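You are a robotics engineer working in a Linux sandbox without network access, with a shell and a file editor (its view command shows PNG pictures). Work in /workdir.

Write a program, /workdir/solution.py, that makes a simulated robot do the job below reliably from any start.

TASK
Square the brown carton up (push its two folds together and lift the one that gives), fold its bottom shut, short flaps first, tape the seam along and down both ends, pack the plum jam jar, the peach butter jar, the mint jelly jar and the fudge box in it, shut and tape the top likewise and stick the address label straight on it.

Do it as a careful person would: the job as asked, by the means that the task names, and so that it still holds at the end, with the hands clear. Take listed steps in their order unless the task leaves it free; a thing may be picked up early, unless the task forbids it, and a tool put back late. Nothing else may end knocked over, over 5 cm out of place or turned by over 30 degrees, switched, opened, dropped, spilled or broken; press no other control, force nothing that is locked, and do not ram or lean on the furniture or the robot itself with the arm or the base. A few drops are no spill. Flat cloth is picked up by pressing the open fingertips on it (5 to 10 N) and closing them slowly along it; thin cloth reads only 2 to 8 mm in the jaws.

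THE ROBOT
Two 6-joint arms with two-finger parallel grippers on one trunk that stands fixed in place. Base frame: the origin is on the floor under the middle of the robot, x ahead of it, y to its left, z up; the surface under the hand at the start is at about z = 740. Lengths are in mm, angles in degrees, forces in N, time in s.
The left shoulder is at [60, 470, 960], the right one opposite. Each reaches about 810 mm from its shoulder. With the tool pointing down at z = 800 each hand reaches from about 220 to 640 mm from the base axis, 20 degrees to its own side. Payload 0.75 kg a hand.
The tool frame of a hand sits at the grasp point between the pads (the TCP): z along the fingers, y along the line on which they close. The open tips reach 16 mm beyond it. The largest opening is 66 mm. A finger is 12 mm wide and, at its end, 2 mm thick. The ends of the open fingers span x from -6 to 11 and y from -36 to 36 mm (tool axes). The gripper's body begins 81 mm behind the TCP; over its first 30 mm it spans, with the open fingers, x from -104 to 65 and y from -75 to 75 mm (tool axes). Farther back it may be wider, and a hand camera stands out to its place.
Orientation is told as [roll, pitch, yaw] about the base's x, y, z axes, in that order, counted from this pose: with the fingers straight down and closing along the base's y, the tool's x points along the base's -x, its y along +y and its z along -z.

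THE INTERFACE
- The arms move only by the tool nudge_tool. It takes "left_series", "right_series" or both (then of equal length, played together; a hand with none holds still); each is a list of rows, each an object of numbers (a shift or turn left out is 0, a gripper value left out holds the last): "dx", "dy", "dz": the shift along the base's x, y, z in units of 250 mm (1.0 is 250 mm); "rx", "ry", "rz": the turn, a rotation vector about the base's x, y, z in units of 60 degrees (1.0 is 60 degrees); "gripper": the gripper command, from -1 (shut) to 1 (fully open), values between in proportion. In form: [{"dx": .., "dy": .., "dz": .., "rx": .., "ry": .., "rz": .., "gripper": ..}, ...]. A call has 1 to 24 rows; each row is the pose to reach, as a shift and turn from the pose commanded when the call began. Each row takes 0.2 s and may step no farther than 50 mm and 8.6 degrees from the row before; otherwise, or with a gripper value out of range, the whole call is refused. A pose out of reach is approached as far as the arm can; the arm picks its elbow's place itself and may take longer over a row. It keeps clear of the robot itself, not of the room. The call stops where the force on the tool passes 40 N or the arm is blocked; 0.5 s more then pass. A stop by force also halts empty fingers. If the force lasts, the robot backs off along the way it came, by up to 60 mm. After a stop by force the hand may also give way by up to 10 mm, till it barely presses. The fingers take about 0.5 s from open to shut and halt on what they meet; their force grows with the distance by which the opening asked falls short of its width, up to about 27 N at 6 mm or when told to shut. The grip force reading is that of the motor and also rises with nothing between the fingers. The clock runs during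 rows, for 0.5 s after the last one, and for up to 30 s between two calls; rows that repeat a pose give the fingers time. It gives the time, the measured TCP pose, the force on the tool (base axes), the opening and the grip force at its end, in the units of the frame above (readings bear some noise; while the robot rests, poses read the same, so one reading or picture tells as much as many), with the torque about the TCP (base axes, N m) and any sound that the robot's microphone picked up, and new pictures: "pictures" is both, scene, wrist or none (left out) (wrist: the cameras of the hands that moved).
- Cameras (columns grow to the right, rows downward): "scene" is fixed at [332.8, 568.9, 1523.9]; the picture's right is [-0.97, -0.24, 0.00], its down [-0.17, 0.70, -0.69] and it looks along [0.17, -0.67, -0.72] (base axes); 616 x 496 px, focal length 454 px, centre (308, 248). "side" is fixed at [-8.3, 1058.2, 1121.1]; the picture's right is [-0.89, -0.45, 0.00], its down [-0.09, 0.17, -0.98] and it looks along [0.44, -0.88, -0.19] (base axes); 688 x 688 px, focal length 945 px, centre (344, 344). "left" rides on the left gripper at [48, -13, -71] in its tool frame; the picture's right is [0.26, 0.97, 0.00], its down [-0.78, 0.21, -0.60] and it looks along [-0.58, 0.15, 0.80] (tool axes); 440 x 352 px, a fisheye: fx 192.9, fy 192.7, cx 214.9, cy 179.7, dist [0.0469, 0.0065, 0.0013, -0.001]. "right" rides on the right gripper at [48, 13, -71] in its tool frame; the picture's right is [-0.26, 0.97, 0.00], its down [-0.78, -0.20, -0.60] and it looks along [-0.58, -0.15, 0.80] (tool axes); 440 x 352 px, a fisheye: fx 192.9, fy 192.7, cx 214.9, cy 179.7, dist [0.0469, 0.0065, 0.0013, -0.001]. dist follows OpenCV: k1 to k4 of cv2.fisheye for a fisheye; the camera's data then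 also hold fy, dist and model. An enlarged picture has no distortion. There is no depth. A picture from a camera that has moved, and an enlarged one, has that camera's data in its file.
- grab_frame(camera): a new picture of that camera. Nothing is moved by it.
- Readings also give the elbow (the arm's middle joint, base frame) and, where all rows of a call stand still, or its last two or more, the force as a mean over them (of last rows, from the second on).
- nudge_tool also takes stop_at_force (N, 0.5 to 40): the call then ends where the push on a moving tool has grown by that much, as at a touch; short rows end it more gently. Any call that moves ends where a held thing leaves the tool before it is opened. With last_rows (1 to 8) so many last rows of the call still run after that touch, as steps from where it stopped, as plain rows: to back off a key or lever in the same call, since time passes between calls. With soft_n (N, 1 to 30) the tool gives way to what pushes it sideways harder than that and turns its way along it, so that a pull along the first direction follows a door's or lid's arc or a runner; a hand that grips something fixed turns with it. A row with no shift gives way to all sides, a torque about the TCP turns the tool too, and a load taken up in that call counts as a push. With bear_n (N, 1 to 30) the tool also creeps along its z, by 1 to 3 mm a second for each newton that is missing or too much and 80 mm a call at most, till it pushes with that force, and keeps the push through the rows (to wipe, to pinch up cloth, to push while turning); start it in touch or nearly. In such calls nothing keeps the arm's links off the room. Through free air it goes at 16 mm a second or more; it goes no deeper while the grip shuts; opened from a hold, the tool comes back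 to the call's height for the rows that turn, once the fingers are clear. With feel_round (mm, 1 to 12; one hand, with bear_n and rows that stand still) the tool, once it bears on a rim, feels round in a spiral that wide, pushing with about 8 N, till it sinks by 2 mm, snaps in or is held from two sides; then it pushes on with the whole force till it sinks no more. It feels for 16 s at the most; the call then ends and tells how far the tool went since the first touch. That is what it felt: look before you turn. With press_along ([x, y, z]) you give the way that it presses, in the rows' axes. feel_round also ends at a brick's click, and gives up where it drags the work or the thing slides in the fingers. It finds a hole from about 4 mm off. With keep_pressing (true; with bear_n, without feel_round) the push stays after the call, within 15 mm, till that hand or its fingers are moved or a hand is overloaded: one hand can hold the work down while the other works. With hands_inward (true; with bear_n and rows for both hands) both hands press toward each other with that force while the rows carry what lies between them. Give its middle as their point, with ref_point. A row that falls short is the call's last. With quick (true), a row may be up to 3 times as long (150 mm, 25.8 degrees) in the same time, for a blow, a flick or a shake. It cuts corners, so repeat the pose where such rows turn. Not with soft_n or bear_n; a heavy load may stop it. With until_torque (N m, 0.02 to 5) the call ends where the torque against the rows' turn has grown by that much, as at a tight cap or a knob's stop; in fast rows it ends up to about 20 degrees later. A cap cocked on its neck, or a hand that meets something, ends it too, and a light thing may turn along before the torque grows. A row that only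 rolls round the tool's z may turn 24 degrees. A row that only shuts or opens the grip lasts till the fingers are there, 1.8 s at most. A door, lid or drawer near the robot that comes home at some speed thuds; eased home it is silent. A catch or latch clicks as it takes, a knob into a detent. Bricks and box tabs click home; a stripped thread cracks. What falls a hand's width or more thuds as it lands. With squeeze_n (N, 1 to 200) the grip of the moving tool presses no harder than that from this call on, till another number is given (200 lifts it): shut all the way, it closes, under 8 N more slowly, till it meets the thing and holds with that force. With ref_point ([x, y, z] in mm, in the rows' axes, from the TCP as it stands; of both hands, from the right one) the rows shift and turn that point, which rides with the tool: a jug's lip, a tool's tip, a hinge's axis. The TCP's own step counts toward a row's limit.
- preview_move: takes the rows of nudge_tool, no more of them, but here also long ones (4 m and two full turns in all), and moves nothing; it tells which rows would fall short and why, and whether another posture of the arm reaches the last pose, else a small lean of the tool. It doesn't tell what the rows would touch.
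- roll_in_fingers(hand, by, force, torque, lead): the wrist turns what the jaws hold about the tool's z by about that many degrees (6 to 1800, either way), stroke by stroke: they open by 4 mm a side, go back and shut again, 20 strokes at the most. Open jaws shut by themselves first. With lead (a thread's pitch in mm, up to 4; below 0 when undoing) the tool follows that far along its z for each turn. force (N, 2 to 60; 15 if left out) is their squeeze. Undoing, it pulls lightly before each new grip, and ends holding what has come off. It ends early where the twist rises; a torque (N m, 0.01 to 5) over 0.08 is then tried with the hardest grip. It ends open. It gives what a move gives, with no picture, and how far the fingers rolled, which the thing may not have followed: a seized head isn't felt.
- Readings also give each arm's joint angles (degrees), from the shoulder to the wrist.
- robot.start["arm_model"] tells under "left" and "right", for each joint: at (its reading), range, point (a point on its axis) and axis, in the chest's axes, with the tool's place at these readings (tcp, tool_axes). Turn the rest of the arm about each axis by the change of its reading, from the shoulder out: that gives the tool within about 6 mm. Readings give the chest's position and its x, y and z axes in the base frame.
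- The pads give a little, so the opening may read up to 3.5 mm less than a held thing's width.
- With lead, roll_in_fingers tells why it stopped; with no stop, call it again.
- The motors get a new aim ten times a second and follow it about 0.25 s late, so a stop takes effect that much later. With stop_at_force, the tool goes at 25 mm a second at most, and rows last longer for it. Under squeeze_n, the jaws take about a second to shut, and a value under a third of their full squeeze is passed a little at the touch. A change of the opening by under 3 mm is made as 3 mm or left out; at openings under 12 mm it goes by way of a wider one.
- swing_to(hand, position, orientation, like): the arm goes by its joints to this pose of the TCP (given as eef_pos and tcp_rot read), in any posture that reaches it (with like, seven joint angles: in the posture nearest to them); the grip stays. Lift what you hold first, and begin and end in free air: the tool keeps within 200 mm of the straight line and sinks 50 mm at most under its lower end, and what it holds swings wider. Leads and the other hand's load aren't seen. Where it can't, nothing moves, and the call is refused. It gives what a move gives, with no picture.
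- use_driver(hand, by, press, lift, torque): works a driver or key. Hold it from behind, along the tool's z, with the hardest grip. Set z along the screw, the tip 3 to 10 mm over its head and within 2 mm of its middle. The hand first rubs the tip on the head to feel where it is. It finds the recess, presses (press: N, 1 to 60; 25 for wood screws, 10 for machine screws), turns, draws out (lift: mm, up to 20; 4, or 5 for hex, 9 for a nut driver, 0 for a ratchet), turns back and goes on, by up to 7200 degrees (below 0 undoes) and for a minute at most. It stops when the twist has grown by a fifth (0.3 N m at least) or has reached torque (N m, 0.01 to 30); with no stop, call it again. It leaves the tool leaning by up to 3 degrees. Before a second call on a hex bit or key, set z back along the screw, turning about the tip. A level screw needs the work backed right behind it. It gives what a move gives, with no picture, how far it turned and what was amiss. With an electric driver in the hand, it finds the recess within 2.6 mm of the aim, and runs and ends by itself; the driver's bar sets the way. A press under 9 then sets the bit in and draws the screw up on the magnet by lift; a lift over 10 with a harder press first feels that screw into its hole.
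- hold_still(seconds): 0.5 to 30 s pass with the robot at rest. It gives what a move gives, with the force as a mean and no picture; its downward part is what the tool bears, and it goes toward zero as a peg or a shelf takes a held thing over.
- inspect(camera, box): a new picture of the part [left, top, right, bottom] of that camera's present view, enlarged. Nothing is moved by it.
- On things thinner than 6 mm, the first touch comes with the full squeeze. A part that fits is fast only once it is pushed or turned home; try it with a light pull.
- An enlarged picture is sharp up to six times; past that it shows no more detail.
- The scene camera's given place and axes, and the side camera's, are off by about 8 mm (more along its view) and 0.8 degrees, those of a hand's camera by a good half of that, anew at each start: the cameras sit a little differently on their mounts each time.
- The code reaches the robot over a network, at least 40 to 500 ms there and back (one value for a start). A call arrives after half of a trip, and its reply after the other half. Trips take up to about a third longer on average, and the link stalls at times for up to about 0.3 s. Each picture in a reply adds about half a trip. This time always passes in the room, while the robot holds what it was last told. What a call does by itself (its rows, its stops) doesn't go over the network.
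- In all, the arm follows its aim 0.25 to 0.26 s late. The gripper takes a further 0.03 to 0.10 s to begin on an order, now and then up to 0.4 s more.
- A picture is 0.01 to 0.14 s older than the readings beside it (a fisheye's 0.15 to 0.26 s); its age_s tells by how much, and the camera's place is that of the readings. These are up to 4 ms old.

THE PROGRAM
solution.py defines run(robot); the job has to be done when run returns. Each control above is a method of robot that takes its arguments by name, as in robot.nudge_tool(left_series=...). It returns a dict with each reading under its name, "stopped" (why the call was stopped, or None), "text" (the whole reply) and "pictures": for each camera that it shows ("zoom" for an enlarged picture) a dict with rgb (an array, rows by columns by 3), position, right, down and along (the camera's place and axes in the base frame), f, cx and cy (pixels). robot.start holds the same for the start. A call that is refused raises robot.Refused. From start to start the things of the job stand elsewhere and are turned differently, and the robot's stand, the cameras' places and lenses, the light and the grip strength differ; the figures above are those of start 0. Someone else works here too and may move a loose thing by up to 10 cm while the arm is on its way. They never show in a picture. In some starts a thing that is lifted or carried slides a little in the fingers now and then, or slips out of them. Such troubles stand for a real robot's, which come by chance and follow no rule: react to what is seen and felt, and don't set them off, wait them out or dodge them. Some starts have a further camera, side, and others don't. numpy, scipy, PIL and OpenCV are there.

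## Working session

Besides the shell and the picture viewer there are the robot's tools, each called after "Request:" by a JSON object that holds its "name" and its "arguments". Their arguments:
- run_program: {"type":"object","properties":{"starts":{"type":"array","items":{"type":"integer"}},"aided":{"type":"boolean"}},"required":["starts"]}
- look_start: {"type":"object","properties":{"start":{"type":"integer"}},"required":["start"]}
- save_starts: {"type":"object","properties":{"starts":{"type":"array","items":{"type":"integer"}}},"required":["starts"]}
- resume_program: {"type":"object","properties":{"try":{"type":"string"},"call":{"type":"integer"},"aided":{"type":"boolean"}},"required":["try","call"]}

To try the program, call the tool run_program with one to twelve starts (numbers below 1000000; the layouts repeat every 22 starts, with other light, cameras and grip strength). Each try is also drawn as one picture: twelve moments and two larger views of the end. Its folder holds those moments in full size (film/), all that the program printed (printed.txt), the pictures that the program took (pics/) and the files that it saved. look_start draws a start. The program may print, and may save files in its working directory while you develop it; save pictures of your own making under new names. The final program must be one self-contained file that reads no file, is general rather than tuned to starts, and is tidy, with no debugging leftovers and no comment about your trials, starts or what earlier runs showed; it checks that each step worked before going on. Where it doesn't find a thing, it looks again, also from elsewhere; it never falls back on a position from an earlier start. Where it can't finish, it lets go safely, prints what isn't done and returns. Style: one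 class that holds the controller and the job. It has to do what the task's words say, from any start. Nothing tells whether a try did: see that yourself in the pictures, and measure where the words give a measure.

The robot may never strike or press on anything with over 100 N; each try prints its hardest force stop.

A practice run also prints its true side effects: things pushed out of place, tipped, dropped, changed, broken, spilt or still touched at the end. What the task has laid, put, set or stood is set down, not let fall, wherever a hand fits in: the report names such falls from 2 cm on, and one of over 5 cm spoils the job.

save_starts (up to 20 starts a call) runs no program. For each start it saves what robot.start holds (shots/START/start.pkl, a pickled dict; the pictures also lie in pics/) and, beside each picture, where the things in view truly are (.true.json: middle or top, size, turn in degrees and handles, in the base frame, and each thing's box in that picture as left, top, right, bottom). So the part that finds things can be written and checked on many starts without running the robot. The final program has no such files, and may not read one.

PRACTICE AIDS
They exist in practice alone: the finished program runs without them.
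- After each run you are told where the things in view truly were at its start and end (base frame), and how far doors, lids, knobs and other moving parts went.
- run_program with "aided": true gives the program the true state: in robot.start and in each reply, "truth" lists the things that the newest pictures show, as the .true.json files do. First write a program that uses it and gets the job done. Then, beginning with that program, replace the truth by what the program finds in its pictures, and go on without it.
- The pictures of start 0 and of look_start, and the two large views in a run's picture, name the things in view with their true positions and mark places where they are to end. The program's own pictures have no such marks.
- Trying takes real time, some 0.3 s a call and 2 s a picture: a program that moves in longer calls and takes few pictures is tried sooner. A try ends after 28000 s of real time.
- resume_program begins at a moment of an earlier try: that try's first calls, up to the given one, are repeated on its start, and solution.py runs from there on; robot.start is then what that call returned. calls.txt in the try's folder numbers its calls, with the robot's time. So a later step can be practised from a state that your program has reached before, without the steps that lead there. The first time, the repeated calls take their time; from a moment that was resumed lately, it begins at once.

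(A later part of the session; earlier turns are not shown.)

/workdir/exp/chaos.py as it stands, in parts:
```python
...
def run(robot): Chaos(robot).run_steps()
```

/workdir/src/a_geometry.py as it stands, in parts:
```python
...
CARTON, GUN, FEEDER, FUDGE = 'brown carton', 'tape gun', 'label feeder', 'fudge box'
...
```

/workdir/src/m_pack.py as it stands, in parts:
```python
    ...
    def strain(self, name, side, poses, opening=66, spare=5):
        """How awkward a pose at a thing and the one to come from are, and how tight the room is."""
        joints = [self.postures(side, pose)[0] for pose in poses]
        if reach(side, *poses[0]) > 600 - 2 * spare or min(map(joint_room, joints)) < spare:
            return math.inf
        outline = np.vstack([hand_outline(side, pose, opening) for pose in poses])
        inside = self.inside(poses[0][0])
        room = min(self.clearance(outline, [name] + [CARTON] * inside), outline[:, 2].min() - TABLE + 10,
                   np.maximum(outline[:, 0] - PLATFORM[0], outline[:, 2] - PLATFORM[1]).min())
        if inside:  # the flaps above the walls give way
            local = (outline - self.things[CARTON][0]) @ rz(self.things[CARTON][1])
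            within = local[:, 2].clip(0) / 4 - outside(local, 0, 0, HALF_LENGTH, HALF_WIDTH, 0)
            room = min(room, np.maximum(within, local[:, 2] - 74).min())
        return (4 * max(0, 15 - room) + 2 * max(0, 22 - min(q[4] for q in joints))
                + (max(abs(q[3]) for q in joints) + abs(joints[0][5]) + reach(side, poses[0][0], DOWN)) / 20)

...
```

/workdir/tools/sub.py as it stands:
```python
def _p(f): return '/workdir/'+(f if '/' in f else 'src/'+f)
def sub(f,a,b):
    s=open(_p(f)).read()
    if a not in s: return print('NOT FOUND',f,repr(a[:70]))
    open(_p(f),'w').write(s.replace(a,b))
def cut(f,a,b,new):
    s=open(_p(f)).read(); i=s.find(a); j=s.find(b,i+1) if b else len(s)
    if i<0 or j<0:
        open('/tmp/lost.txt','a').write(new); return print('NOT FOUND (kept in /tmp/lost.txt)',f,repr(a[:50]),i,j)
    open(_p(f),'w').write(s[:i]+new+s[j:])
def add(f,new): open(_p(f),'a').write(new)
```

Request:
{"name": "run_program", "arguments": {"starts": [200,201,202,203,204,205,206,207,208,209], "aided": true}}

```text
start 200: the program ran to its end; ended at 694 s after 381 calls; force stops 0; side effects: none; picture: runs/106_start200/film.png
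truly, at the start (base frame, mm): brown carton middle [465.0, 82.0, 742.0], turned -90.0 degrees; plum jam jar middle [665.0, 209.0, 773.0], turned -21.0 degrees; brown carton inside top [423.0, 82.0, 816.0], turned -90.0 degrees; peach butter jar middle [664.0, 446.0, 773.0], turned -117.0 degrees; mint jelly jar middle [583.0, -393.0, 773.0], turned -55.0 degrees; fudge box middle [712.0, -365.0, 760.0], turned 94.0 degrees; address label middle [415.0, 380.0, 815.0], turned -90.0 degrees; brown carton back bottom flap middle [380.0, -62.0, 751.0], turned to 0.0 degrees (shut 90.0, open 0.0); brown carton left bottom flap middle [384.0, 110.0, 748.0], turned to 0.0 degrees (shut 90.0, open 0.0); brown carton back wall middle [465.0, -62.0, 751.0], turned to 178.0 degrees (shut 90.0, open 0.0); brown carton left wall middle [465.0, 110.0, 748.0], turned to 2.0 degrees (shut 90.0, open 0.0); brown carton front bottom flap middle [380.0, 82.0, 742.0], turned to 0.0 degrees (shut 90.0, open 0.0); label feeder middle [441.0, 380.0, 777.0], turned -90.0 degrees; brown carton left top flap middle [546.0, 110.0, 748.0], turned to 0.0 degrees (shut 90.0, open 0.0); brown carton back top flap middle [550.0, -62.0, 751.0], turned to 0.0 degrees (shut 90.0, open 0.0); brown carton front top flap middle [550.0, 82.0, 742.0], turned to 0.0 degrees (shut 90.0, open 0.0)
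truly, at the end (base frame, mm): brown carton middle [363.0, -41.0, 861.0], turned -24.0 degrees; plum jam jar middle [665.0, 209.0, 773.0], turned -21.0 degrees; brown carton inside top [392.0, 27.0, 904.0], turned -24.0 degrees; peach butter jar middle [664.0, 446.0, 773.0], turned -117.0 degrees; mint jelly jar middle [583.0, -393.0, 773.0], turned -55.0 degrees; fudge box middle [712.0, -365.0, 760.0], turned 94.0 degrees; address label middle [415.0, 380.0, 815.0], turned -90.0 degrees; brown carton back bottom flap middle [415.0, 67.0, 933.0], turned to 50.0 degrees (shut 90.0, open 0.0); brown carton front bottom flap middle [375.0, -14.0, 932.0], turned to 53.7 degrees (shut 90.0, open 0.0); brown carton left bottom flap middle [334.0, 51.0, 899.0], turned to 100.7 degrees (shut 90.0, open 0.0); brown carton right bottom flap middle [455.0, 1.0, 901.0], turned to 98.1 degrees (shut 90.0, open 0.0); brown carton back wall middle [427.0, 93.0, 861.0], turned to 92.0 degrees (shut 90.0, open 0.0); brown carton left wall middle [301.0, 67.0, 861.0], turned to 88.0 degrees (shut 90.0, open 0.0); brown carton right wall middle [488.0, -15.0, 861.0], turned to 88.0 degrees (shut 90.0, open 0.0); brown carton left top flap middle [301.0, 67.0, 780.0], turned to 0.0 degrees (shut 90.0, open 0.0); brown carton back top flap middle [426.0, 92.0, 776.0], turned to 1.9 degrees (shut 90.0, open 0.0)
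truly, parts that move: brown carton back bottom flap turns from 90 (shut) to 0 (open) degrees: 0 at the start, 0 to 85 on the way, 50 at the end; brown carton left bottom flap turns from 90 (shut) to 0 (open) degrees: 0 at the start, -0.4 to 167.6 on the way, 100.7 at the end; brown carton back wall turns from 90 (shut) to 0 (open) degrees: 178 at the start, 45 to 178 on the way, 92 at the end; brown carton left wall turns from 90 (shut) to 0 (open) degrees: 2 at the start, 2 to 135 on the way, 88 at the end; brown carton front bottom flap turns from 90 (shut) to 0 (open) degrees: 0 at the start, 0 to 91 on the way, 53.7 at the end; brown carton left top flap turns from 90 (shut) to 0 (open) degrees: 0 at the start, 0 to 0 on the way, 0 at the end; brown carton back top flap turns from 90 (shut) to 0 (open) degrees: 0 at the start, -0.6 to 3.3 on the way, 1.9 at the end; brown carton front top flap turns from 90 (shut) to 0 (open) degrees: 0 at the start, -1 to 3.7 on the way, -1 at the end
FAILED in bottom Unfinished('the tape gun could not be fetched')

start 201: the program ran to its end; ended at 1109 s after 605 calls; force stops 0; side effects: none; picture: runs/106_start201/film.png
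truly, at the start (base frame, mm): brown carton middle [419.0, 161.0, 742.0], turned -101.0 degrees; plum jam jar middle [563.0, 370.0, 773.0], turned 15.0 degrees; brown carton inside top [378.0, 169.0, 816.0], turned -101.0 degrees; peach butter jar middle [584.0, 476.0, 773.0], turned -104.0 degrees; mint jelly jar middle [501.0, -444.0, 773.0], turned -145.0 degrees; fudge box middle [684.0, -348.0, 760.0], turned -18.0 degrees; address label middle [407.0, 449.0, 815.0], turned -56.0 degrees; label feeder middle [428.0, 463.0, 777.0], turned -56.0 degrees; brown carton left bottom flap middle [345.0, 204.0, 748.0], turned to 0.0 degrees (shut 90.0, open 0.0); brown carton left wall middle [424.0, 189.0, 748.0], turned to 2.0 degrees (shut 90.0, open 0.0); brown carton back wall middle [392.0, 19.0, 751.0], turned to 178.0 degrees (shut 90.0, open 0.0); brown carton back bottom flap middle [309.0, 35.0, 751.0], turned to 0.0 degrees (shut 90.0, open 0.0); brown carton front bottom flap middle [336.0, 177.0, 742.0], turned to 0.0 degrees (shut 90.0, open 0.0); brown carton back top flap middle [476.0, 3.0, 751.0], turned to 0.0 degrees (shut 90.0, open 0.0); brown carton left top flap middle [504.0, 173.0, 748.0], turned to 0.0 degrees (shut 90.0, open 0.0); red tape gun middle [439.0, -213.0, 769.0], turned 6.0 degrees
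truly, at the end (base frame, mm): brown carton middle [379.0, -72.0, 790.0], turned 155.0 degrees; plum jam jar middle [643.0, 379.0, 773.0], turned 0.0 degrees; brown carton inside top [411.0, -4.0, 748.0], turned 155.0 degrees; peach butter jar middle [584.0, 476.0, 773.0], turned -104.0 degrees; mint jelly jar middle [470.0, -511.0, 766.0], turned 160.0 degrees; fudge box middle [700.0, -381.0, 760.0], turned -11.0 degrees; address label middle [407.0, 449.0, 815.0], turned -56.0 degrees; brown carton right top flap middle [316.0, 40.0, 871.0], turned to 1.1 degrees (shut 90.0, open 0.0); brown carton front top flap middle [378.0, -73.0, 875.0], turned to -1.2 degrees (shut 90.0, open 0.0); brown carton back top flap middle [436.0, 65.0, 876.0], turned to 0.6 degrees (shut 90.0, open 0.0); brown carton left top flap middle [499.0, -47.0, 871.0], turned to 0.0 degrees (shut 90.0, open 0.0); brown carton right wall middle [316.0, 41.0, 790.0], turned to 87.4 degrees (shut 90.0, open 0.0); brown carton back wall middle [437.0, 65.0, 791.0], turned to 92.6 degrees (shut 90.0, open 0.0); brown carton right bottom flap middle [350.0, 26.0, 748.0], turned to 93.1 degrees (shut 90.0, open 0.0); red tape gun middle [448.0, -189.0, 769.0], turned 0.0 degrees; brown carton left wall middle [500.0, -47.0, 790.0], turned to 87.4 degrees (shut 90.0, open 0.0)
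truly, parts that move: brown carton left bottom flap turns from 90 (shut) to 0 (open) degrees: 0 at the start, 0 to 161.1 on the way, 95.9 at the end; brown carton left wall turns from 90 (shut) to 0 (open) degrees: 2 at the start, 2 to 135 on the way, 87.4 at the end; brown carton back wall turns from 90 (shut) to 0 (open) degrees: 178 at the start, 45 to 178 on the way, 92.6 at the end; brown carton back bottom flap turns from 90 (shut) to 0 (open) degrees: 0 at the start, 0 to 90.9 on the way, 89.7 at the end; brown carton front bottom flap turns from 90 (shut) to 0 (open) degrees: 0 at the start, 0 to 91 on the way, 90.5 at the end; brown carton back top flap turns from 90 (shut) to 0 (open) degrees: 0 at the start, 0 to 3.3 on the way, 0.6 at the end; brown carton left top flap turns from 90 (shut) to 0 (open) degrees: 0 at the start, 0 to 0 on the way, 0 at the end; brown carton front top flap turns from 90 (shut) to 0 (open) degrees: 0 at the start, -1.2 to 2.9 on the way, -1.2 at the end
FAILED in plum TypeError("can't multiply sequence by non-int of type 'numpy.bool'")

start 202: the program ran to its end; ended at 789 s after 494 calls; force stops 0; side effects: none; picture: runs/106_start202/film.png
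truly, at the start (base frame, mm): brown carton middle [409.0, -12.0, 742.0], turned -74.0 degrees; plum jam jar middle [569.0, 288.0, 773.0], turned 84.0 degrees; brown carton inside top [369.0, -24.0, 816.0], turned -74.0 degrees; peach butter jar middle [689.0, 328.0, 773.0], turned 153.0 degrees; mint jelly jar middle [727.0, -484.0, 773.0], turned -175.0 degrees; fudge box middle [336.0, -528.0, 760.0], turned -174.0 degrees; address label middle [395.0, 330.0, 815.0], turned -128.0 degrees; brown carton back bottom flap middle [368.0, -175.0, 751.0], turned to 0.0 degrees (shut 90.0, open 0.0); brown carton back wall middle [450.0, -151.0, 751.0], turned to 178.0 degrees (shut 90.0, open 0.0); brown carton back top flap middle [531.0, -127.0, 751.0], turned to 0.0 degrees (shut 90.0, open 0.0); brown carton front bottom flap middle [328.0, -36.0, 742.0], turned to 0.0 degrees (shut 90.0, open 0.0); brown carton right top flap middle [535.0, -155.0, 744.0], turned to -0.0 degrees (shut 90.0, open 0.0); red tape gun middle [439.0, -363.0, 769.0], turned 6.0 degrees; brown carton left bottom flap middle [324.0, -8.0, 748.0], turned to 0.0 degrees (shut 90.0, open 0.0); brown carton left wall middle [402.0, 15.0, 748.0], turned to 2.0 degrees (shut 90.0, open 0.0); brown carton front top flap middle [491.0, 12.0, 742.0], turned to 0.0 degrees (shut 90.0, open 0.0)
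truly, at the end (base frame, mm): brown carton middle [380.0, -76.0, 790.0], turned 157.0 degrees; plum jam jar middle [569.0, 288.0, 773.0], turned 84.0 degrees; brown carton inside top [409.0, -8.0, 748.0], turned 157.0 degrees; peach butter jar middle [689.0, 328.0, 773.0], turned 153.0 degrees; mint jelly jar middle [727.0, -484.0, 773.0], turned -175.0 degrees; fudge box middle [336.0, -528.0, 760.0], turned -174.0 degrees; address label middle [395.0, 330.0, 815.0], turned -128.0 degrees; brown carton right top flap middle [313.0, 33.0, 871.0], turned to 0.0 degrees (shut 90.0, open 0.0); brown carton front top flap middle [380.0, -77.0, 875.0], turned to -1.1 degrees (shut 90.0, open 0.0); brown carton back top flap middle [433.0, 63.0, 875.0], turned to 0.2 degrees (shut 90.0, open 0.0); brown carton left top flap middle [500.0, -47.0, 871.0], turned to 0.1 degrees (shut 90.0, open 0.0); brown carton right wall middle [313.0, 33.0, 790.0], turned to 87.7 degrees (shut 90.0, open 0.0); brown carton back wall middle [433.0, 63.0, 790.0], turned to 92.3 degrees (shut 90.0, open 0.0); brown carton right bottom flap middle [347.0, 20.0, 749.0], turned to 96.0 degrees (shut 90.0, open 0.0); label feeder middle [415.0, 314.0, 777.0], turned -128.0 degrees; brown carton left wall middle [500.0, -47.0, 790.0], turned to 87.7 degrees (shut 90.0, open 0.0)
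truly, parts that move: brown carton back bottom flap turns from 90 (shut) to 0 (open) degrees: 0 at the start, -0.7 to 90.6 on the way, 90.3 at the end; brown carton back wall turns from 90 (shut) to 0 (open) degrees: 178 at the start, 45 to 178 on the way, 92.3 at the end; brown carton back top flap turns from 90 (shut) to 0 (open) degrees: 0 at the start, 0 to 3.1 on the way, 0.2 at the end; brown carton front bottom flap turns from 90 (shut) to 0 (open) degrees: 0 at the start, 0 to 90.8 on the way, 90.5 at the end; brown carton right top flap turns from 90 (shut) to 0 (open) degrees: -0 at the start, -0 to -0 on the way, 0 at the end; brown carton left bottom flap turns from 90 (shut) to 0 (open) degrees: 0 at the start, 0 to 163 on the way, 94.9 at the end; brown carton left wall turns from 90 (shut) to 0 (open) degrees: 2 at the start, 2 to 135 on the way, 87.7 at the end; brown carton front top flap turns from 90 (shut) to 0 (open) degrees: 0 at the start, -2.5 to 1.8 on the way, -1.1 at the end
FAILED in plum TypeError("can't multiply sequence by non-int of type 'numpy.bool'")

start 203: the program ran to its end; ended at 608 s after 354 calls; force stops 0; side effects: none; picture: runs/106_start203/film.png
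truly, at the start (base frame, mm): brown carton middle [465.0, 182.0, 742.0], turned -90.0 degrees; plum jam jar middle [648.0, 325.0, 773.0], turned -102.0 degrees; brown carton inside top [423.0, 182.0, 816.0], turned -90.0 degrees; peach butter jar middle [493.0, 345.0, 773.0], turned -11.0 degrees; mint jelly jar middle [650.0, -309.0, 773.0], turned -155.0 degrees; fudge box middle [527.0, -335.0, 760.0], turned -108.0 degrees; address label middle [415.0, 480.0, 815.0], turned -90.0 degrees; brown carton back bottom flap middle [380.0, 38.0, 751.0], turned to 0.0 degrees (shut 90.0, open 0.0); brown carton right bottom flap middle [384.0, 10.0, 744.0], turned to -0.0 degrees (shut 90.0, open 0.0); brown carton left bottom flap middle [384.0, 210.0, 748.0], turned to 0.0 degrees (shut 90.0, open 0.0); brown carton left wall middle [465.0, 210.0, 748.0], turned to 2.0 degrees (shut 90.0, open 0.0); brown carton front bottom flap middle [380.0, 182.0, 742.0], turned to 0.0 degrees (shut 90.0, open 0.0); label feeder middle [441.0, 480.0, 777.0], turned -90.0 degrees; brown carton back wall middle [465.0, 38.0, 751.0], turned to 178.0 degrees (shut 90.0, open 0.0); brown carton left top flap middle [546.0, 210.0, 748.0], turned to 0.0 degrees (shut 90.0, open 0.0); red tape gun middle [489.0, -163.0, 769.0], turned 6.0 degrees
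truly, at the end (base frame, mm): brown carton middle [365.0, 0.0, 861.0], turned -23.0 degrees; plum jam jar middle [589.0, 420.0, 773.0], turned -41.0 degrees; brown carton inside top [393.0, 68.0, 904.0], turned -23.0 degrees; peach butter jar middle [592.0, 539.0, 773.0], turned -71.0 degrees; mint jelly jar middle [650.0, -309.0, 773.0], turned -155.0 degrees; fudge box middle [527.0, -335.0, 760.0], turned -108.0 degrees; address label middle [415.0, 480.0, 815.0], turned -90.0 degrees; brown carton back bottom flap middle [417.0, 108.0, 933.0], turned to 50.0 degrees (shut 90.0, open 0.0); brown carton left bottom flap middle [336.0, 91.0, 902.0], turned to 96.5 degrees (shut 90.0, open 0.0); brown carton front bottom flap middle [376.0, 27.0, 932.0], turned to 53.5 degrees (shut 90.0, open 0.0); brown carton right bottom flap middle [457.0, 43.0, 902.0], turned to 95.1 degrees (shut 90.0, open 0.0); brown carton left wall middle [303.0, 107.0, 861.0], turned to 87.3 degrees (shut 90.0, open 0.0); brown carton back wall middle [428.0, 134.0, 861.0], turned to 92.7 degrees (shut 90.0, open 0.0); brown carton right wall middle [490.0, 27.0, 861.0], turned to 87.3 degrees (shut 90.0, open 0.0); brown carton left top flap middle [303.0, 107.0, 780.0], turned to -0.1 degrees (shut 90.0, open 0.0); brown carton back top flap middle [428.0, 133.0, 776.0], turned to 1.7 degrees (shut 90.0, open 0.0)
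truly, parts that move: brown carton back bottom flap turns from 90 (shut) to 0 (open) degrees: 0 at the start, -0.4 to 85 on the way, 50 at the end; brown carton right bottom flap turns from 90 (shut) to 0 (open) degrees: -0 at the start, -0.9 to 171.8 on the way, 95.1 at the end; brown carton left bottom flap turns from 90 (shut) to 0 (open) degrees: 0 at the start, -0.5 to 169.4 on the way, 96.5 at the end; brown carton left wall turns from 90 (shut) to 0 (open) degrees: 2 at the start, 2 to 135 on the way, 87.3 at the end; brown carton front bottom flap turns from 90 (shut) to 0 (open) degrees: 0 at the start, 0 to 90.7 on the way, 53.5 at the end; brown carton back wall turns from 90 (shut) to 0 (open) degrees: 178 at the start, 45 to 178 on the way, 92.7 at the end; brown carton left top flap turns from 90 (shut) to 0 (open) degrees: 0 at the start, -0.1 to 0 on the way, -0.1 at the end; brown carton back top flap turns from 90 (shut) to 0 (open) degrees: 0 at the start, 0 to 5.9 on the way, 1.7 at the end
FAILED in bottom Unfinished('the tape gun fell out of reach')

start 204: the program ran to its end; ended at 396 s after 257 calls; force stops 0; side effects: none; picture: runs/106_start204/film.png
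truly, at the start (base frame, mm): brown carton middle [415.0, 132.0, 742.0], turned -90.0 degrees; plum jam jar middle [279.0, 447.0, 773.0], turned -25.0 degrees; brown carton inside top [373.0, 132.0, 816.0], turned -90.0 degrees; peach butter jar middle [630.0, 157.0, 773.0], turned 79.0 degrees; mint jelly jar middle [593.0, -56.0, 773.0], turned 69.0 degrees; fudge box middle [501.0, -423.0, 760.0], turned -166.0 degrees; address label middle [365.0, 430.0, 815.0], turned -90.0 degrees; brown carton back bottom flap middle [330.0, -12.0, 751.0], turned to 0.0 degrees (shut 90.0, open 0.0); brown carton back wall middle [415.0, -12.0, 751.0], turned to 178.0 degrees (shut 90.0, open 0.0); label feeder middle [391.0, 430.0, 777.0], turned -90.0 degrees; brown carton back top flap middle [500.0, -12.0, 751.0], turned to 0.0 degrees (shut 90.0, open 0.0); red tape gun middle [439.0, -213.0, 769.0], turned 6.0 degrees; brown carton front bottom flap middle [330.0, 132.0, 742.0], turned to 0.0 degrees (shut 90.0, open 0.0); brown carton left wall middle [415.0, 160.0, 748.0], turned to 2.0 degrees (shut 90.0, open 0.0); brown carton left bottom flap middle [334.0, 160.0, 748.0], turned to 0.0 degrees (shut 90.0, open 0.0); brown carton left top flap middle [496.0, 160.0, 748.0], turned to 0.0 degrees (shut 90.0, open 0.0)
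truly, at the end (base frame, mm): brown carton middle [415.0, 132.0, 742.0], turned -90.0 degrees; plum jam jar middle [279.0, 447.0, 773.0], turned -25.0 degrees; brown carton inside top [373.0, 132.0, 816.0], turned -90.0 degrees; peach butter jar middle [630.0, 157.0, 773.0], turned 79.0 degrees; mint jelly jar middle [593.0, -56.0, 773.0], turned 69.0 degrees; fudge box middle [501.0, -423.0, 760.0], turned -166.0 degrees; address label middle [365.0, 430.0, 815.0], turned -90.0 degrees; label feeder middle [391.0, 430.0, 777.0], turned -90.0 degrees; red tape gun middle [439.0, -213.0, 769.0], turned 6.0 degrees
truly, parts that move: brown carton back bottom flap turns from 90 (shut) to 0 (open) degrees: 0 at the start, 0 to 0 on the way, 0 at the end; brown carton back wall turns from 90 (shut) to 0 (open) degrees: 178 at the start, 178 to 178 on the way, 178 at the end; brown carton back top flap turns from 90 (shut) to 0 (open) degrees: 0 at the start, 0 to 0 on the way, 0 at the end; brown carton front bottom flap turns from 90 (shut) to 0 (open) degrees: 0 at the start, 0 to 0 on the way, 0 at the end; brown carton left wall turns from 90 (shut) to 0 (open) degrees: 2 at the start, 2 to 2 on the way, 2 at the end; brown carton left bottom flap turns from 90 (shut) to 0 (open) degrees: 0 at the start, 0 to 0 on the way, 0 at the end; brown carton left top flap turns from 90 (shut) to 0 (open) degrees: 0 at the start, 0 to 0 on the way, 0 at the end; brown carton front top flap turns from 90 (shut) to 0 (open) degrees: 0 at the start, 0 to 0 on the way, 0 at the end
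FAILED in survey Unfinished('not all things for the job were found')

start 205: the program ran to its end; ended at 736 s after 450 calls; force stops 0; side effects: none; picture: runs/106_start205/film.png
truly, at the start (base frame, mm): brown carton middle [453.0, 36.0, 742.0], turned -100.0 degrees; plum jam jar middle [508.0, 362.0, 773.0], turned -164.0 degrees; brown carton inside top [412.0, 43.0, 816.0], turned -100.0 degrees; peach butter jar middle [283.0, 252.0, 773.0], turned 31.0 degrees; mint jelly jar middle [405.0, -509.0, 773.0], turned -80.0 degrees; fudge box middle [529.0, -451.0, 760.0], turned 39.0 degrees; address label middle [365.0, 330.0, 815.0], turned -90.0 degrees; brown carton left bottom flap middle [378.0, 78.0, 748.0], turned to 0.0 degrees (shut 90.0, open 0.0); label feeder middle [391.0, 330.0, 777.0], turned -90.0 degrees; brown carton front bottom flap middle [370.0, 51.0, 742.0], turned to 0.0 degrees (shut 90.0, open 0.0); brown carton left wall middle [458.0, 63.0, 748.0], turned to 2.0 degrees (shut 90.0, open 0.0); brown carton left top flap middle [538.0, 49.0, 748.0], turned to 0.0 degrees (shut 90.0, open 0.0); brown carton front top flap middle [537.0, 21.0, 742.0], turned to 0.0 degrees (shut 90.0, open 0.0); brown carton back bottom flap middle [344.0, -92.0, 751.0], turned to 0.0 degrees (shut 90.0, open 0.0); brown carton right bottom flap middle [343.0, -120.0, 744.0], turned to -0.0 degrees (shut 90.0, open 0.0); brown carton back wall middle [428.0, -107.0, 751.0], turned to 178.0 degrees (shut 90.0, open 0.0)
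truly, at the end (base frame, mm): brown carton middle [379.0, -73.0, 790.0], turned 156.0 degrees; plum jam jar middle [508.0, 362.0, 773.0], turned -164.0 degrees; brown carton inside top [409.0, -5.0, 748.0], turned 156.0 degrees; peach butter jar middle [597.0, 451.0, 773.0], turned -13.0 degrees; mint jelly jar middle [405.0, -509.0, 773.0], turned -80.0 degrees; fudge box middle [515.0, -472.0, 760.0], turned 52.0 degrees; address label middle [365.0, 330.0, 815.0], turned -90.0 degrees; brown carton right top flap middle [314.0, 37.0, 871.0], turned to -0.0 degrees (shut 90.0, open 0.0); brown carton front top flap middle [379.0, -73.0, 875.0], turned to -1.4 degrees (shut 90.0, open 0.0); brown carton back top flap middle [436.0, 64.0, 875.0], turned to 0.5 degrees (shut 90.0, open 0.0); brown carton left top flap middle [501.0, -45.0, 871.0], turned to 0.2 degrees (shut 90.0, open 0.0); brown carton right wall middle [314.0, 37.0, 790.0], turned to 88.7 degrees (shut 90.0, open 0.0); brown carton back wall middle [436.0, 65.0, 790.0], turned to 91.3 degrees (shut 90.0, open 0.0); brown carton right bottom flap middle [348.0, 23.0, 750.0], turned to 96.4 degrees (shut 90.0, open 0.0); label feeder middle [391.0, 330.0, 777.0], turned -90.0 degrees; brown carton left wall middle [501.0, -45.0, 790.0], turned to 88.7 degrees (shut 90.0, open 0.0)
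truly, parts that move: brown carton left bottom flap turns from 90 (shut) to 0 (open) degrees: 0 at the start, -0.2 to 164.9 on the way, 101.8 at the end; brown carton front bottom flap turns from 90 (shut) to 0 (open) degrees: 0 at the start, 0 to 91.1 on the way, 90.9 at the end; brown carton left wall turns from 90 (shut) to 0 (open) degrees: 2 at the start, 2 to 135 on the way, 88.7 at the end; brown carton left top flap turns from 90 (shut) to 0 (open) degrees: 0 at the start, 0 to 0.2 on the way, 0.2 at the end; brown carton front top flap turns from 90 (shut) to 0 (open) degrees: 0 at the start, -1.4 to 1.6 on the way, -1.4 at the end; brown carton back bottom flap turns from 90 (shut) to 0 (open) degrees: 0 at the start, -0.2 to 90.6 on the way, 90.6 at the end; brown carton right bottom flap turns from 90 (shut) to 0 (open) degrees: -0 at the start, -1 to 163.7 on the way, 96.4 at the end; brown carton back wall turns from 90 (shut) to 0 (open) degrees: 178 at the start, 45 to 178 on the way, 91.3 at the end
FAILED in plum TypeError("can't multiply sequence by non-int of type 'numpy.bool'")

start 206: the program ran to its end; ended at 767 s after 438 calls; force stops 0; side effects: none; picture: runs/106_start206/film.png
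truly, at the start (base frame, mm): brown carton middle [386.0, 99.0, 742.0], turned -85.0 degrees; plum jam jar middle [620.0, -123.0, 773.0], turned -42.0 degrees; brown carton inside top [344.0, 95.0, 816.0], turned -85.0 degrees; peach butter jar middle [642.0, 270.0, 773.0], turned 167.0 degrees; mint jelly jar middle [545.0, -446.0, 773.0], turned 100.0 degrees; fudge box middle [741.0, -407.0, 760.0], turned -13.0 degrees; address label middle [432.0, 367.0, 815.0], turned -122.0 degrees; brown carton left bottom flap middle [302.0, 119.0, 748.0], turned to 0.0 degrees (shut 90.0, open 0.0); brown carton left wall middle [383.0, 126.0, 748.0], turned to 2.0 degrees (shut 90.0, open 0.0); brown carton front bottom flap middle [301.0, 91.0, 742.0], turned to 0.0 degrees (shut 90.0, open 0.0); brown carton left top flap middle [464.0, 133.0, 748.0], turned to 0.0 degrees (shut 90.0, open 0.0); brown carton front top flap middle [470.0, 106.0, 742.0], turned to 0.0 degrees (shut 90.0, open 0.0); brown carton back bottom flap middle [314.0, -53.0, 751.0], turned to 0.0 degrees (shut 90.0, open 0.0); brown carton back wall middle [399.0, -46.0, 751.0], turned to 178.0 degrees (shut 90.0, open 0.0); label feeder middle [454.0, 354.0, 777.0], turned -122.0 degrees; brown carton right bottom flap middle [320.0, -80.0, 744.0], turned to -0.0 degrees (shut 90.0, open 0.0)
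truly, at the end (base frame, mm): brown carton middle [375.0, -80.0, 790.0], turned 157.0 degrees; plum jam jar middle [620.0, -123.0, 773.0], turned -42.0 degrees; brown carton inside top [404.0, -12.0, 748.0], turned 157.0 degrees; peach butter jar middle [642.0, 270.0, 773.0], turned 167.0 degrees; mint jelly jar middle [545.0, -446.0, 773.0], turned 100.0 degrees; fudge box middle [741.0, -407.0, 760.0], turned -13.0 degrees; address label middle [432.0, 367.0, 815.0], turned -122.0 degrees; brown carton right top flap middle [309.0, 29.0, 871.0], turned to -0.0 degrees (shut 90.0, open 0.0); brown carton front top flap middle [375.0, -80.0, 875.0], turned to -0.1 degrees (shut 90.0, open 0.0); brown carton back top flap middle [430.0, 58.0, 875.0], turned to 0.6 degrees (shut 90.0, open 0.0); brown carton left top flap middle [496.0, -51.0, 871.0], turned to 0.0 degrees (shut 90.0, open 0.0); brown carton right wall middle [309.0, 29.0, 790.0], turned to 88.3 degrees (shut 90.0, open 0.0); brown carton back wall middle [430.0, 58.0, 790.0], turned to 91.7 degrees (shut 90.0, open 0.0); brown carton right bottom flap middle [343.0, 15.0, 749.0], turned to 94.9 degrees (shut 90.0, open 0.0); brown carton back bottom flap middle [415.0, 24.0, 742.0], turned to 90.3 degrees (shut 90.0, open 0.0); brown carton left wall middle [496.0, -51.0, 790.0], turned to 88.3 degrees (shut 90.0, open 0.0)
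truly, parts that move: brown carton left bottom flap turns from 90 (shut) to 0 (open) degrees: 0 at the start, -0.2 to 166.2 on the way, 101.5 at the end; brown carton left wall turns from 90 (shut) to 0 (open) degrees: 2 at the start, 2 to 135 on the way, 88.3 at the end; brown carton front bottom flap turns from 90 (shut) to 0 (open) degrees: 0 at the start, 0 to 91 on the way, 90.8 at the end; brown carton left top flap turns from 90 (shut) to 0 (open) degrees: 0 at the start, 0 to 0 on the way, 0 at the end; brown carton front top flap turns from 90 (shut) to 0 (open) degrees: 0 at the start, -1.4 to 1.6 on the way, -0.1 at the end; brown carton back bottom flap turns from 90 (shut) to 0 (open) degrees: 0 at the start, -0.4 to 90.5 on the way, 90.3 at the end; brown carton back wall turns from 90 (shut) to 0 (open) degrees: 178 at the start, 45 to 178 on the way, 91.7 at the end; brown carton right bottom flap turns from 90 (shut) to 0 (open) degrees: -0 at the start, -0.7 to 165 on the way, 94.9 at the end
FAILED in plum TypeError("can't multiply sequence by non-int of type 'numpy.bool'")

start 207: the program ran to its end; ended at 649 s after 352 calls; force stops 0; side effects: none; picture: runs/106_start207/film.png
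truly, at the start (base frame, mm): brown carton middle [402.0, 13.0, 742.0], turned -82.0 degrees; plum jam jar middle [486.0, 439.0, 773.0], turned 29.0 degrees; brown carton inside top [360.0, 8.0, 816.0], turned -82.0 degrees; peach butter jar middle [504.0, 176.0, 773.0], turned 174.0 degrees; mint jelly jar middle [561.0, -446.0, 773.0], turned -170.0 degrees; fudge box middle [661.0, -170.0, 760.0], turned 172.0 degrees; address label middle [500.0, 290.0, 815.0], turned -65.0 degrees; label feeder middle [523.0, 301.0, 777.0], turned -65.0 degrees; brown carton back bottom flap middle [337.0, -142.0, 751.0], turned to 0.0 degrees (shut 90.0, open 0.0); brown carton back wall middle [421.0, -131.0, 751.0], turned to 178.0 degrees (shut 90.0, open 0.0); brown carton front bottom flap middle [318.0, 2.0, 742.0], turned to 0.0 degrees (shut 90.0, open 0.0); brown carton left bottom flap middle [318.0, 30.0, 748.0], turned to 0.0 degrees (shut 90.0, open 0.0); brown carton back top flap middle [505.0, -119.0, 751.0], turned to 0.0 degrees (shut 90.0, open 0.0); brown carton right top flap middle [505.0, -147.0, 744.0], turned to -0.0 degrees (shut 90.0, open 0.0); red tape gun middle [439.0, -313.0, 769.0], turned 6.0 degrees; brown carton left wall middle [398.0, 40.0, 748.0], turned to 2.0 degrees (shut 90.0, open 0.0)
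truly, at the end (base frame, mm): brown carton middle [377.0, -79.0, 790.0], turned 156.0 degrees; plum jam jar middle [486.0, 439.0, 773.0], turned 29.0 degrees; brown carton inside top [407.0, -11.0, 748.0], turned 156.0 degrees; peach butter jar middle [629.0, 432.0, 773.0], turned 83.0 degrees; mint jelly jar middle [561.0, -446.0, 773.0], turned -170.0 degrees; fudge box middle [661.0, -170.0, 760.0], turned 172.0 degrees; address label middle [500.0, 290.0, 815.0], turned -65.0 degrees; brown carton right top flap middle [312.0, 31.0, 871.0], turned to -0.0 degrees (shut 90.0, open 0.0); brown carton front top flap middle [377.0, -79.0, 875.0], turned to -0.2 degrees (shut 90.0, open 0.0); brown carton back top flap middle [433.0, 58.0, 875.0], turned to 1.0 degrees (shut 90.0, open 0.0); brown carton left top flap middle [498.0, -51.0, 871.0], turned to 0.0 degrees (shut 90.0, open 0.0); brown carton right wall middle [312.0, 31.0, 790.0], turned to 88.4 degrees (shut 90.0, open 0.0); brown carton back wall middle [433.0, 59.0, 790.0], turned to 91.6 degrees (shut 90.0, open 0.0); brown carton right bottom flap middle [346.0, 17.0, 748.0], turned to 94.1 degrees (shut 90.0, open 0.0); brown carton left wall middle [498.0, -51.0, 790.0], turned to 88.4 degrees (shut 90.0, open 0.0); brown carton back bottom flap middle [418.0, 25.0, 742.0], turned to 90.3 degrees (shut 90.0, open 0.0)
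truly, parts that move: brown carton back bottom flap turns from 90 (shut) to 0 (open) degrees: 0 at the start, -0.2 to 90.3 on the way, 90.3 at the end; brown carton back wall turns from 90 (shut) to 0 (open) degrees: 178 at the start, 45 to 178 on the way, 91.6 at the end; brown carton front bottom flap turns from 90 (shut) to 0 (open) degrees: 0 at the start, 0 to 90.9 on the way, 90.7 at the end; brown carton left bottom flap turns from 90 (shut) to 0 (open) degrees: 0 at the start, -0.8 to 172 on the way, 98.9 at the end; brown carton back top flap turns from 90 (shut) to 0 (open) degrees: 0 at the start, -0.1 to 3.6 on the way, 1 at the end; brown carton right top flap turns from 90 (shut) to 0 (open) degrees: -0 at the start, -0 to -0 on the way, -0 at the end; brown carton left wall turns from 90 (shut) to 0 (open) degrees: 2 at the start, 2 to 135 on the way, 88.4 at the end; brown carton left top flap turns from 90 (shut) to 0 (open) degrees: 0 at the start, 0 to 0 on the way, 0 at the end
FAILED in plum TypeError("can't multiply sequence by non-int of type 'numpy.bool'")

start 208: the program ran to its end; ended at 647 s after 395 calls; force stops 0; side effects: none; picture: runs/106_start208/film.png
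truly, at the start (base frame, mm): brown carton middle [425.0, 117.0, 742.0], turned -95.0 degrees; plum jam jar middle [531.0, 321.0, 773.0], turned 68.0 degrees; brown carton inside top [383.0, 120.0, 816.0], turned -95.0 degrees; peach butter jar middle [379.0, 308.0, 773.0], turned -78.0 degrees; mint jelly jar middle [706.0, -194.0, 773.0], turned -50.0 degrees; fudge box middle [404.0, -459.0, 760.0], turned 36.0 degrees; address label middle [384.0, 447.0, 815.0], turned -103.0 degrees; brown carton back bottom flap middle [329.0, -21.0, 751.0], turned to 0.0 degrees (shut 90.0, open 0.0); brown carton back wall middle [414.0, -28.0, 751.0], turned to 178.0 degrees (shut 90.0, open 0.0); brown carton back top flap middle [498.0, -35.0, 751.0], turned to 0.0 degrees (shut 90.0, open 0.0); red tape gun middle [439.0, -213.0, 769.0], turned 6.0 degrees; brown carton front bottom flap middle [341.0, 124.0, 742.0], turned to 0.0 degrees (shut 90.0, open 0.0); brown carton left bottom flap middle [347.0, 151.0, 748.0], turned to 0.0 degrees (shut 90.0, open 0.0); brown carton left wall middle [428.0, 144.0, 748.0], turned to 2.0 degrees (shut 90.0, open 0.0); brown carton front top flap middle [510.0, 110.0, 742.0], turned to 0.0 degrees (shut 90.0, open 0.0); brown carton left top flap middle [509.0, 138.0, 748.0], turned to 0.0 degrees (shut 90.0, open 0.0)
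truly, at the end (base frame, mm): brown carton middle [382.0, -77.0, 790.0], turned 157.0 degrees; plum jam jar middle [607.0, 378.0, 773.0], turned 68.0 degrees; brown carton inside top [411.0, -9.0, 748.0], turned 157.0 degrees; peach butter jar middle [605.0, 499.0, 773.0], turned -92.0 degrees; mint jelly jar middle [706.0, -194.0, 773.0], turned -50.0 degrees; fudge box middle [404.0, -459.0, 760.0], turned 36.0 degrees; address label middle [384.0, 447.0, 815.0], turned -103.0 degrees; brown carton right top flap middle [315.0, 33.0, 871.0], turned to 0.0 degrees (shut 90.0, open 0.0); brown carton front top flap middle [381.0, -77.0, 875.0], turned to -0.5 degrees (shut 90.0, open 0.0); brown carton back top flap middle [435.0, 62.0, 875.0], turned to 0.8 degrees (shut 90.0, open 0.0); brown carton left top flap middle [502.0, -48.0, 871.0], turned to 0.2 degrees (shut 90.0, open 0.0); brown carton right wall middle [315.0, 33.0, 790.0], turned to 87.4 degrees (shut 90.0, open 0.0); brown carton back wall middle [435.0, 62.0, 790.0], turned to 92.6 degrees (shut 90.0, open 0.0); brown carton right bottom flap middle [349.0, 20.0, 750.0], turned to 97.6 degrees (shut 90.0, open 0.0); red tape gun middle [460.0, -203.0, 769.0], turned -11.0 degrees; brown carton left wall middle [502.0, -48.0, 790.0], turned to 87.4 degrees (shut 90.0, open 0.0)
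truly, parts that move: brown carton back bottom flap turns from 90 (shut) to 0 (open) degrees: 0 at the start, -0.3 to 90.6 on the way, 90.5 at the end; brown carton back wall turns from 90 (shut) to 0 (open) degrees: 178 at the start, 45 to 178 on the way, 92.6 at the end; brown carton back top flap turns from 90 (shut) to 0 (open) degrees: 0 at the start, -0.7 to 5.1 on the way, 0.8 at the end; brown carton front bottom flap turns from 90 (shut) to 0 (open) degrees: 0 at the start, 0 to 90.9 on the way, 90.6 at the end; brown carton left bottom flap turns from 90 (shut) to 0 (open) degrees: 0 at the start, -0.8 to 169 on the way, 101.2 at the end; brown carton left wall turns from 90 (shut) to 0 (open) degrees: 2 at the start, 2 to 135 on the way, 87.4 at the end; brown carton front top flap turns from 90 (shut) to 0 (open) degrees: 0 at the start, -0.8 to 2.3 on the way, -0.5 at the end; brown carton left top flap turns from 90 (shut) to 0 (open) degrees: 0 at the start, 0 to 0.2 on the way, 0.2 at the end
FAILED in plum TypeError("can't multiply sequence by non-int of type 'numpy.bool'")

start 209: the program ran to its end; ended at 936 s after 483 calls; force stops 0; side effects: none; picture: runs/106_start209/film.png
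truly, at the start (base frame, mm): brown carton middle [384.0, 72.0, 742.0], turned -79.0 degrees; plum jam jar middle [597.0, 365.0, 773.0], turned -34.0 degrees; brown carton inside top [343.0, 65.0, 816.0], turned -79.0 degrees; peach butter jar middle [431.0, 476.0, 773.0], turned -103.0 degrees; mint jelly jar middle [459.0, -510.0, 773.0], turned 74.0 degrees; fudge box middle [681.0, -314.0, 760.0], turned 71.0 degrees; address label middle [359.0, 278.0, 815.0], turned -85.0 degrees; brown carton back wall middle [411.0, -70.0, 751.0], turned to 178.0 degrees (shut 90.0, open 0.0); brown carton back bottom flap middle [327.0, -86.0, 751.0], turned to 0.0 degrees (shut 90.0, open 0.0); brown carton back top flap middle [494.0, -54.0, 751.0], turned to 0.0 degrees (shut 90.0, open 0.0); label feeder middle [385.0, 280.0, 777.0], turned -85.0 degrees; red tape gun middle [439.0, -313.0, 769.0], turned 6.0 degrees; brown carton front bottom flap middle [301.0, 57.0, 742.0], turned to 0.0 degrees (shut 90.0, open 0.0); brown carton left wall middle [379.0, 100.0, 748.0], turned to 2.0 degrees (shut 90.0, open 0.0); brown carton front top flap middle [468.0, 88.0, 742.0], turned to 0.0 degrees (shut 90.0, open 0.0); brown carton left bottom flap middle [299.0, 85.0, 748.0], turned to 0.0 degrees (shut 90.0, open 0.0)
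truly, at the end (base frame, mm): brown carton middle [375.0, -78.0, 790.0], turned 156.0 degrees; plum jam jar middle [597.0, 365.0, 773.0], turned -34.0 degrees; brown carton inside top [405.0, -10.0, 748.0], turned 156.0 degrees; peach butter jar middle [431.0, 476.0, 773.0], turned -103.0 degrees; mint jelly jar middle [459.0, -510.0, 773.0], turned 74.0 degrees; fudge box middle [698.0, -305.0, 760.0], turned 63.0 degrees; address label middle [359.0, 278.0, 815.0], turned -85.0 degrees; brown carton right top flap middle [310.0, 33.0, 871.0], turned to 0.0 degrees (shut 90.0, open 0.0); brown carton front top flap middle [374.0, -78.0, 875.0], turned to -0.9 degrees (shut 90.0, open 0.0); brown carton back top flap middle [430.0, 60.0, 875.0], turned to 0.7 degrees (shut 90.0, open 0.0); brown carton left top flap middle [495.0, -50.0, 871.0], turned to 0.0 degrees (shut 90.0, open 0.0); brown carton right wall middle [310.0, 34.0, 790.0], turned to 87.4 degrees (shut 90.0, open 0.0); brown carton back wall middle [430.0, 60.0, 790.0], turned to 92.6 degrees (shut 90.0, open 0.0); label feeder middle [385.0, 280.0, 777.0], turned -85.0 degrees; brown carton right bottom flap middle [344.0, 20.0, 749.0], turned to 94.5 degrees (shut 90.0, open 0.0); brown carton left wall middle [495.0, -50.0, 790.0], turned to 87.4 degrees (shut 90.0, open 0.0)
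truly, parts that move: brown carton back wall turns from 90 (shut) to 0 (open) degrees: 178 at the start, 45 to 178 on the way, 92.6 at the end; brown carton back bottom flap turns from 90 (shut) to 0 (open) degrees: 0 at the start, -0.3 to 90.3 on the way, 90.2 at the end; brown carton back top flap turns from 90 (shut) to 0 (open) degrees: 0 at the start, -1.1 to 5.3 on the way, 0.7 at the end; brown carton front bottom flap turns from 90 (shut) to 0 (open) degrees: 0 at the start, 0 to 91 on the way, 90.5 at the end; brown carton left wall turns from 90 (shut) to 0 (open) degrees: 2 at the start, 2 to 135 on the way, 87.4 at the end; brown carton front top flap turns from 90 (shut) to 0 (open) degrees: 0 at the start, -1.4 to 1.4 on the way, -0.9 at the end; brown carton left bottom flap turns from 90 (shut) to 0 (open) degrees: 0 at the start, 0 to 167 on the way, 97.8 at the end; brown carton left top flap turns from 90 (shut) to 0 (open) degrees: 0 at the start, 0 to 0 on the way, 0 at the end
FAILED in plum TypeError("can't multiply sequence by non-int of type 'numpy.bool'")
```

```bash
cd /workdir && python3 - <<'P'
exec(open('/workdir/tools/sub.py').read())
sub('m_pack.py',"[name] + [CARTON] * inside)","(name, CARTON) if inside else (name,))")
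P
./st 106 | cut -c1-250; ./lg 106 204 survey 200 | head -12; for s in 200 203; do grep -A14 CHAOS runs/106_start$s/log.txt | grep -v "searched\|^hold\|^\[" | sed 's/| l e[^|]*//' | cut -c1-130|head -14; done
```

```text
200 L2 bottom 313 dr1 ga1 cr1 se10 | open:blocked; bottom:thud; bottom:the held thing left the tool; bottom:FAILED Unfinished('the tape gun could not be fetched') ['achieve:2161', 'retrieve:2376', 'retrieve:2132']
201 L3 plum 1105 dr1 ga1 cr1 se15 | bottom:thud; bottom:the held thing left the tool; bottom:the tape gun was not gripped; bottom:the tape would not take; taped 5 8; plum:FAILED TypeError("can't multiply sequence by non-int of type 'numpy.bool'") ['a
202 L4 plum 787 dr2 ga4 cr1 se5 | bottom:the held thing left the tool; taped 5 8; plum:FAILED TypeError("can't multiply sequence by non-int of type 'numpy.bool'") ['achieve:2162', 'pack:1549', 'pick:1430', 'choose_grasp:1388', '<lambda>:1388', 'grasp
203 L5 bottom 405 dr3 ga1 cr1 se4 | bottom:thud; bottom:the held thing left the tool; bottom:FAILED Unfinished('the tape gun fell out of reach') ['achieve:2161', 'retrieve:2376', 'retrieve:2128', 'fetch_gun:2049', 'draw_gun:2073']
204 L6 survey 0  | survey:FAILED Unfinished('not all things for the job were found') ['achieve:2162', 'survey:963']
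205 L7 plum 734 dr2 ga2 cr1 se3 | bottom:the held thing left the tool; bottom:blocked; taped 4 6; plum:FAILED TypeError("can't multiply sequence by non-int of type 'numpy.bool'") ['achieve:2162', 'pack:1549', 'pick:1430', 'choose_grasp:1388', '<lambd
206 L8 plum 764 dr1 ga1 cr1 se1 | bottom:the held thing left the tool; bottom:blocked; bottom:the tape would not take; bottom:blocked; taped 4 7; plum:FAILED TypeError("can't multiply sequence by non-int of type 'numpy.bool'") ['achieve:2162', 'pack:
207 L9 plum 646 se3 dr1 ga1 cr1 | bottom:blocked; taped 4 7; plum:FAILED TypeError("can't multiply sequence by non-int of type 'numpy.bool'") ['achieve:2162', 'pack:1549', 'pick:1430', 'choose_grasp:1388', '<lambda>:1388', 'grasp_cost:1372']
208 L10 plum 645 dr1 ga1 cr1 se1 | bottom:the held thing left the tool; taped 5 8; plum:FAILED TypeError("can't multiply sequence by non-int of type 'numpy.bool'") ['achieve:2162', 'pack:1549', 'pick:1430', 'choose_grasp:1388', '<lambda>:1388', 'gras
209 L11 plum 932 dr2 ga1 cr1 se13 | bottom:the held thing left the tool; bottom:reach@back_off; bottom:the tape gun was not gripped; taped 5 8; plum:FAILED TypeError("can't multiply sequence by non-int of type 'numpy.bool'") ['achieve:2162', 'pack:15
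== survey 0
inliers 7465 [-2.1 -0.2 -0. 4.9 1.6 -0.2] [0. -0. -0.5 0.9 0.1 1.7]
! found brow 0.72 tape 0.72 addr 0.67 fudg 0.82 plum 0.19 peac 0.69 mint 0.74
gauge [0.3 -0.8 0.4] plum[317 -501] peac[2 0] mint[-1 0] fudg[0 0] addr[-1 0] tape[1 -1]
inliers 31720 [-2.1 -0.1 -0.1 4.8 1.6 -0.2] [0.1 -0.1 -0.5 0.9 0.1 1.7]
! found brow 0.75 tape 0.74 addr 0.68 fudg 0.83 plum 0.37 peac 0.69 mint 0.73
gauge [-0.6 0.1 0.3] plum[-8 2] peac[1 0] mint[-1 0] fudg[0 -1] addr[0 0] tape[2 -1]
inliers 71047 [-2.1 -0.1 -0.1 4.8 1.6 -0.2] [0.1 -0.1 -0.5 0.9 0.1 1.8]
! found brow 0.75 tape 0.73 addr 0.67 fudg 0.82 plum 0.31 peac 0.70 mint 0.74
gauge [-0.6 0.1 0.3] plum[-8 2] peac[1 0] mint[-1 0] fudg[0 -1] addr[0 0] tape[2 -1]
FAILED Unfinished('not all things for the job were found') ['achieve:2162', 'survey:963']
CHAOS tape gun [ 465. -60. 1173.] ['tape_seam', 'start_strip', 'roll', 'go']
! start_strip:1838 ['heard: rip, snap, thud']
! MISHAP the held thing left the tool
! fallen 0.86 None [678. -43.1 769. ] 139.38212949811157
true [ 489. -257. 769.] 6.0 0
! fetch inf
! draw right 41 0 [ 4.2 3.2 -8.5] [ -33.6 -125.6 0. ]
! limit right [35.7 69.2 28.3 2.3 51.7 1.5]
! limit right [35.7 69.2 28.3 2.3 51.7 1.5]
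took | r e[ 3 3 12] F[-7 -7 5] o0
drawn | r e[ 0 -1 -1] F[ 6 3 -2] o0
CHAOS tape gun [ 474. -13. 1173.] ['tape_seam', 'start_strip', 'roll', 'go']
! start_strip:1838 ['heard: thud']
! MISHAP the held thing left the tool
! fallen 0.0 None [899.8 56.4 769. ] 12.687726953859055
! fallen 0.64 flipped [ 765.4 -136.2 766. ] -74.33648098477386
true [ 496. -165. 769.] 6.0 0
! fetch inf
FAILED Unfinished('the tape gun fell out of reach') ['achieve:2161', 'retrieve:2376', 'retrieve:2128', 'fetch_gun:2049', 'draw_gun
```

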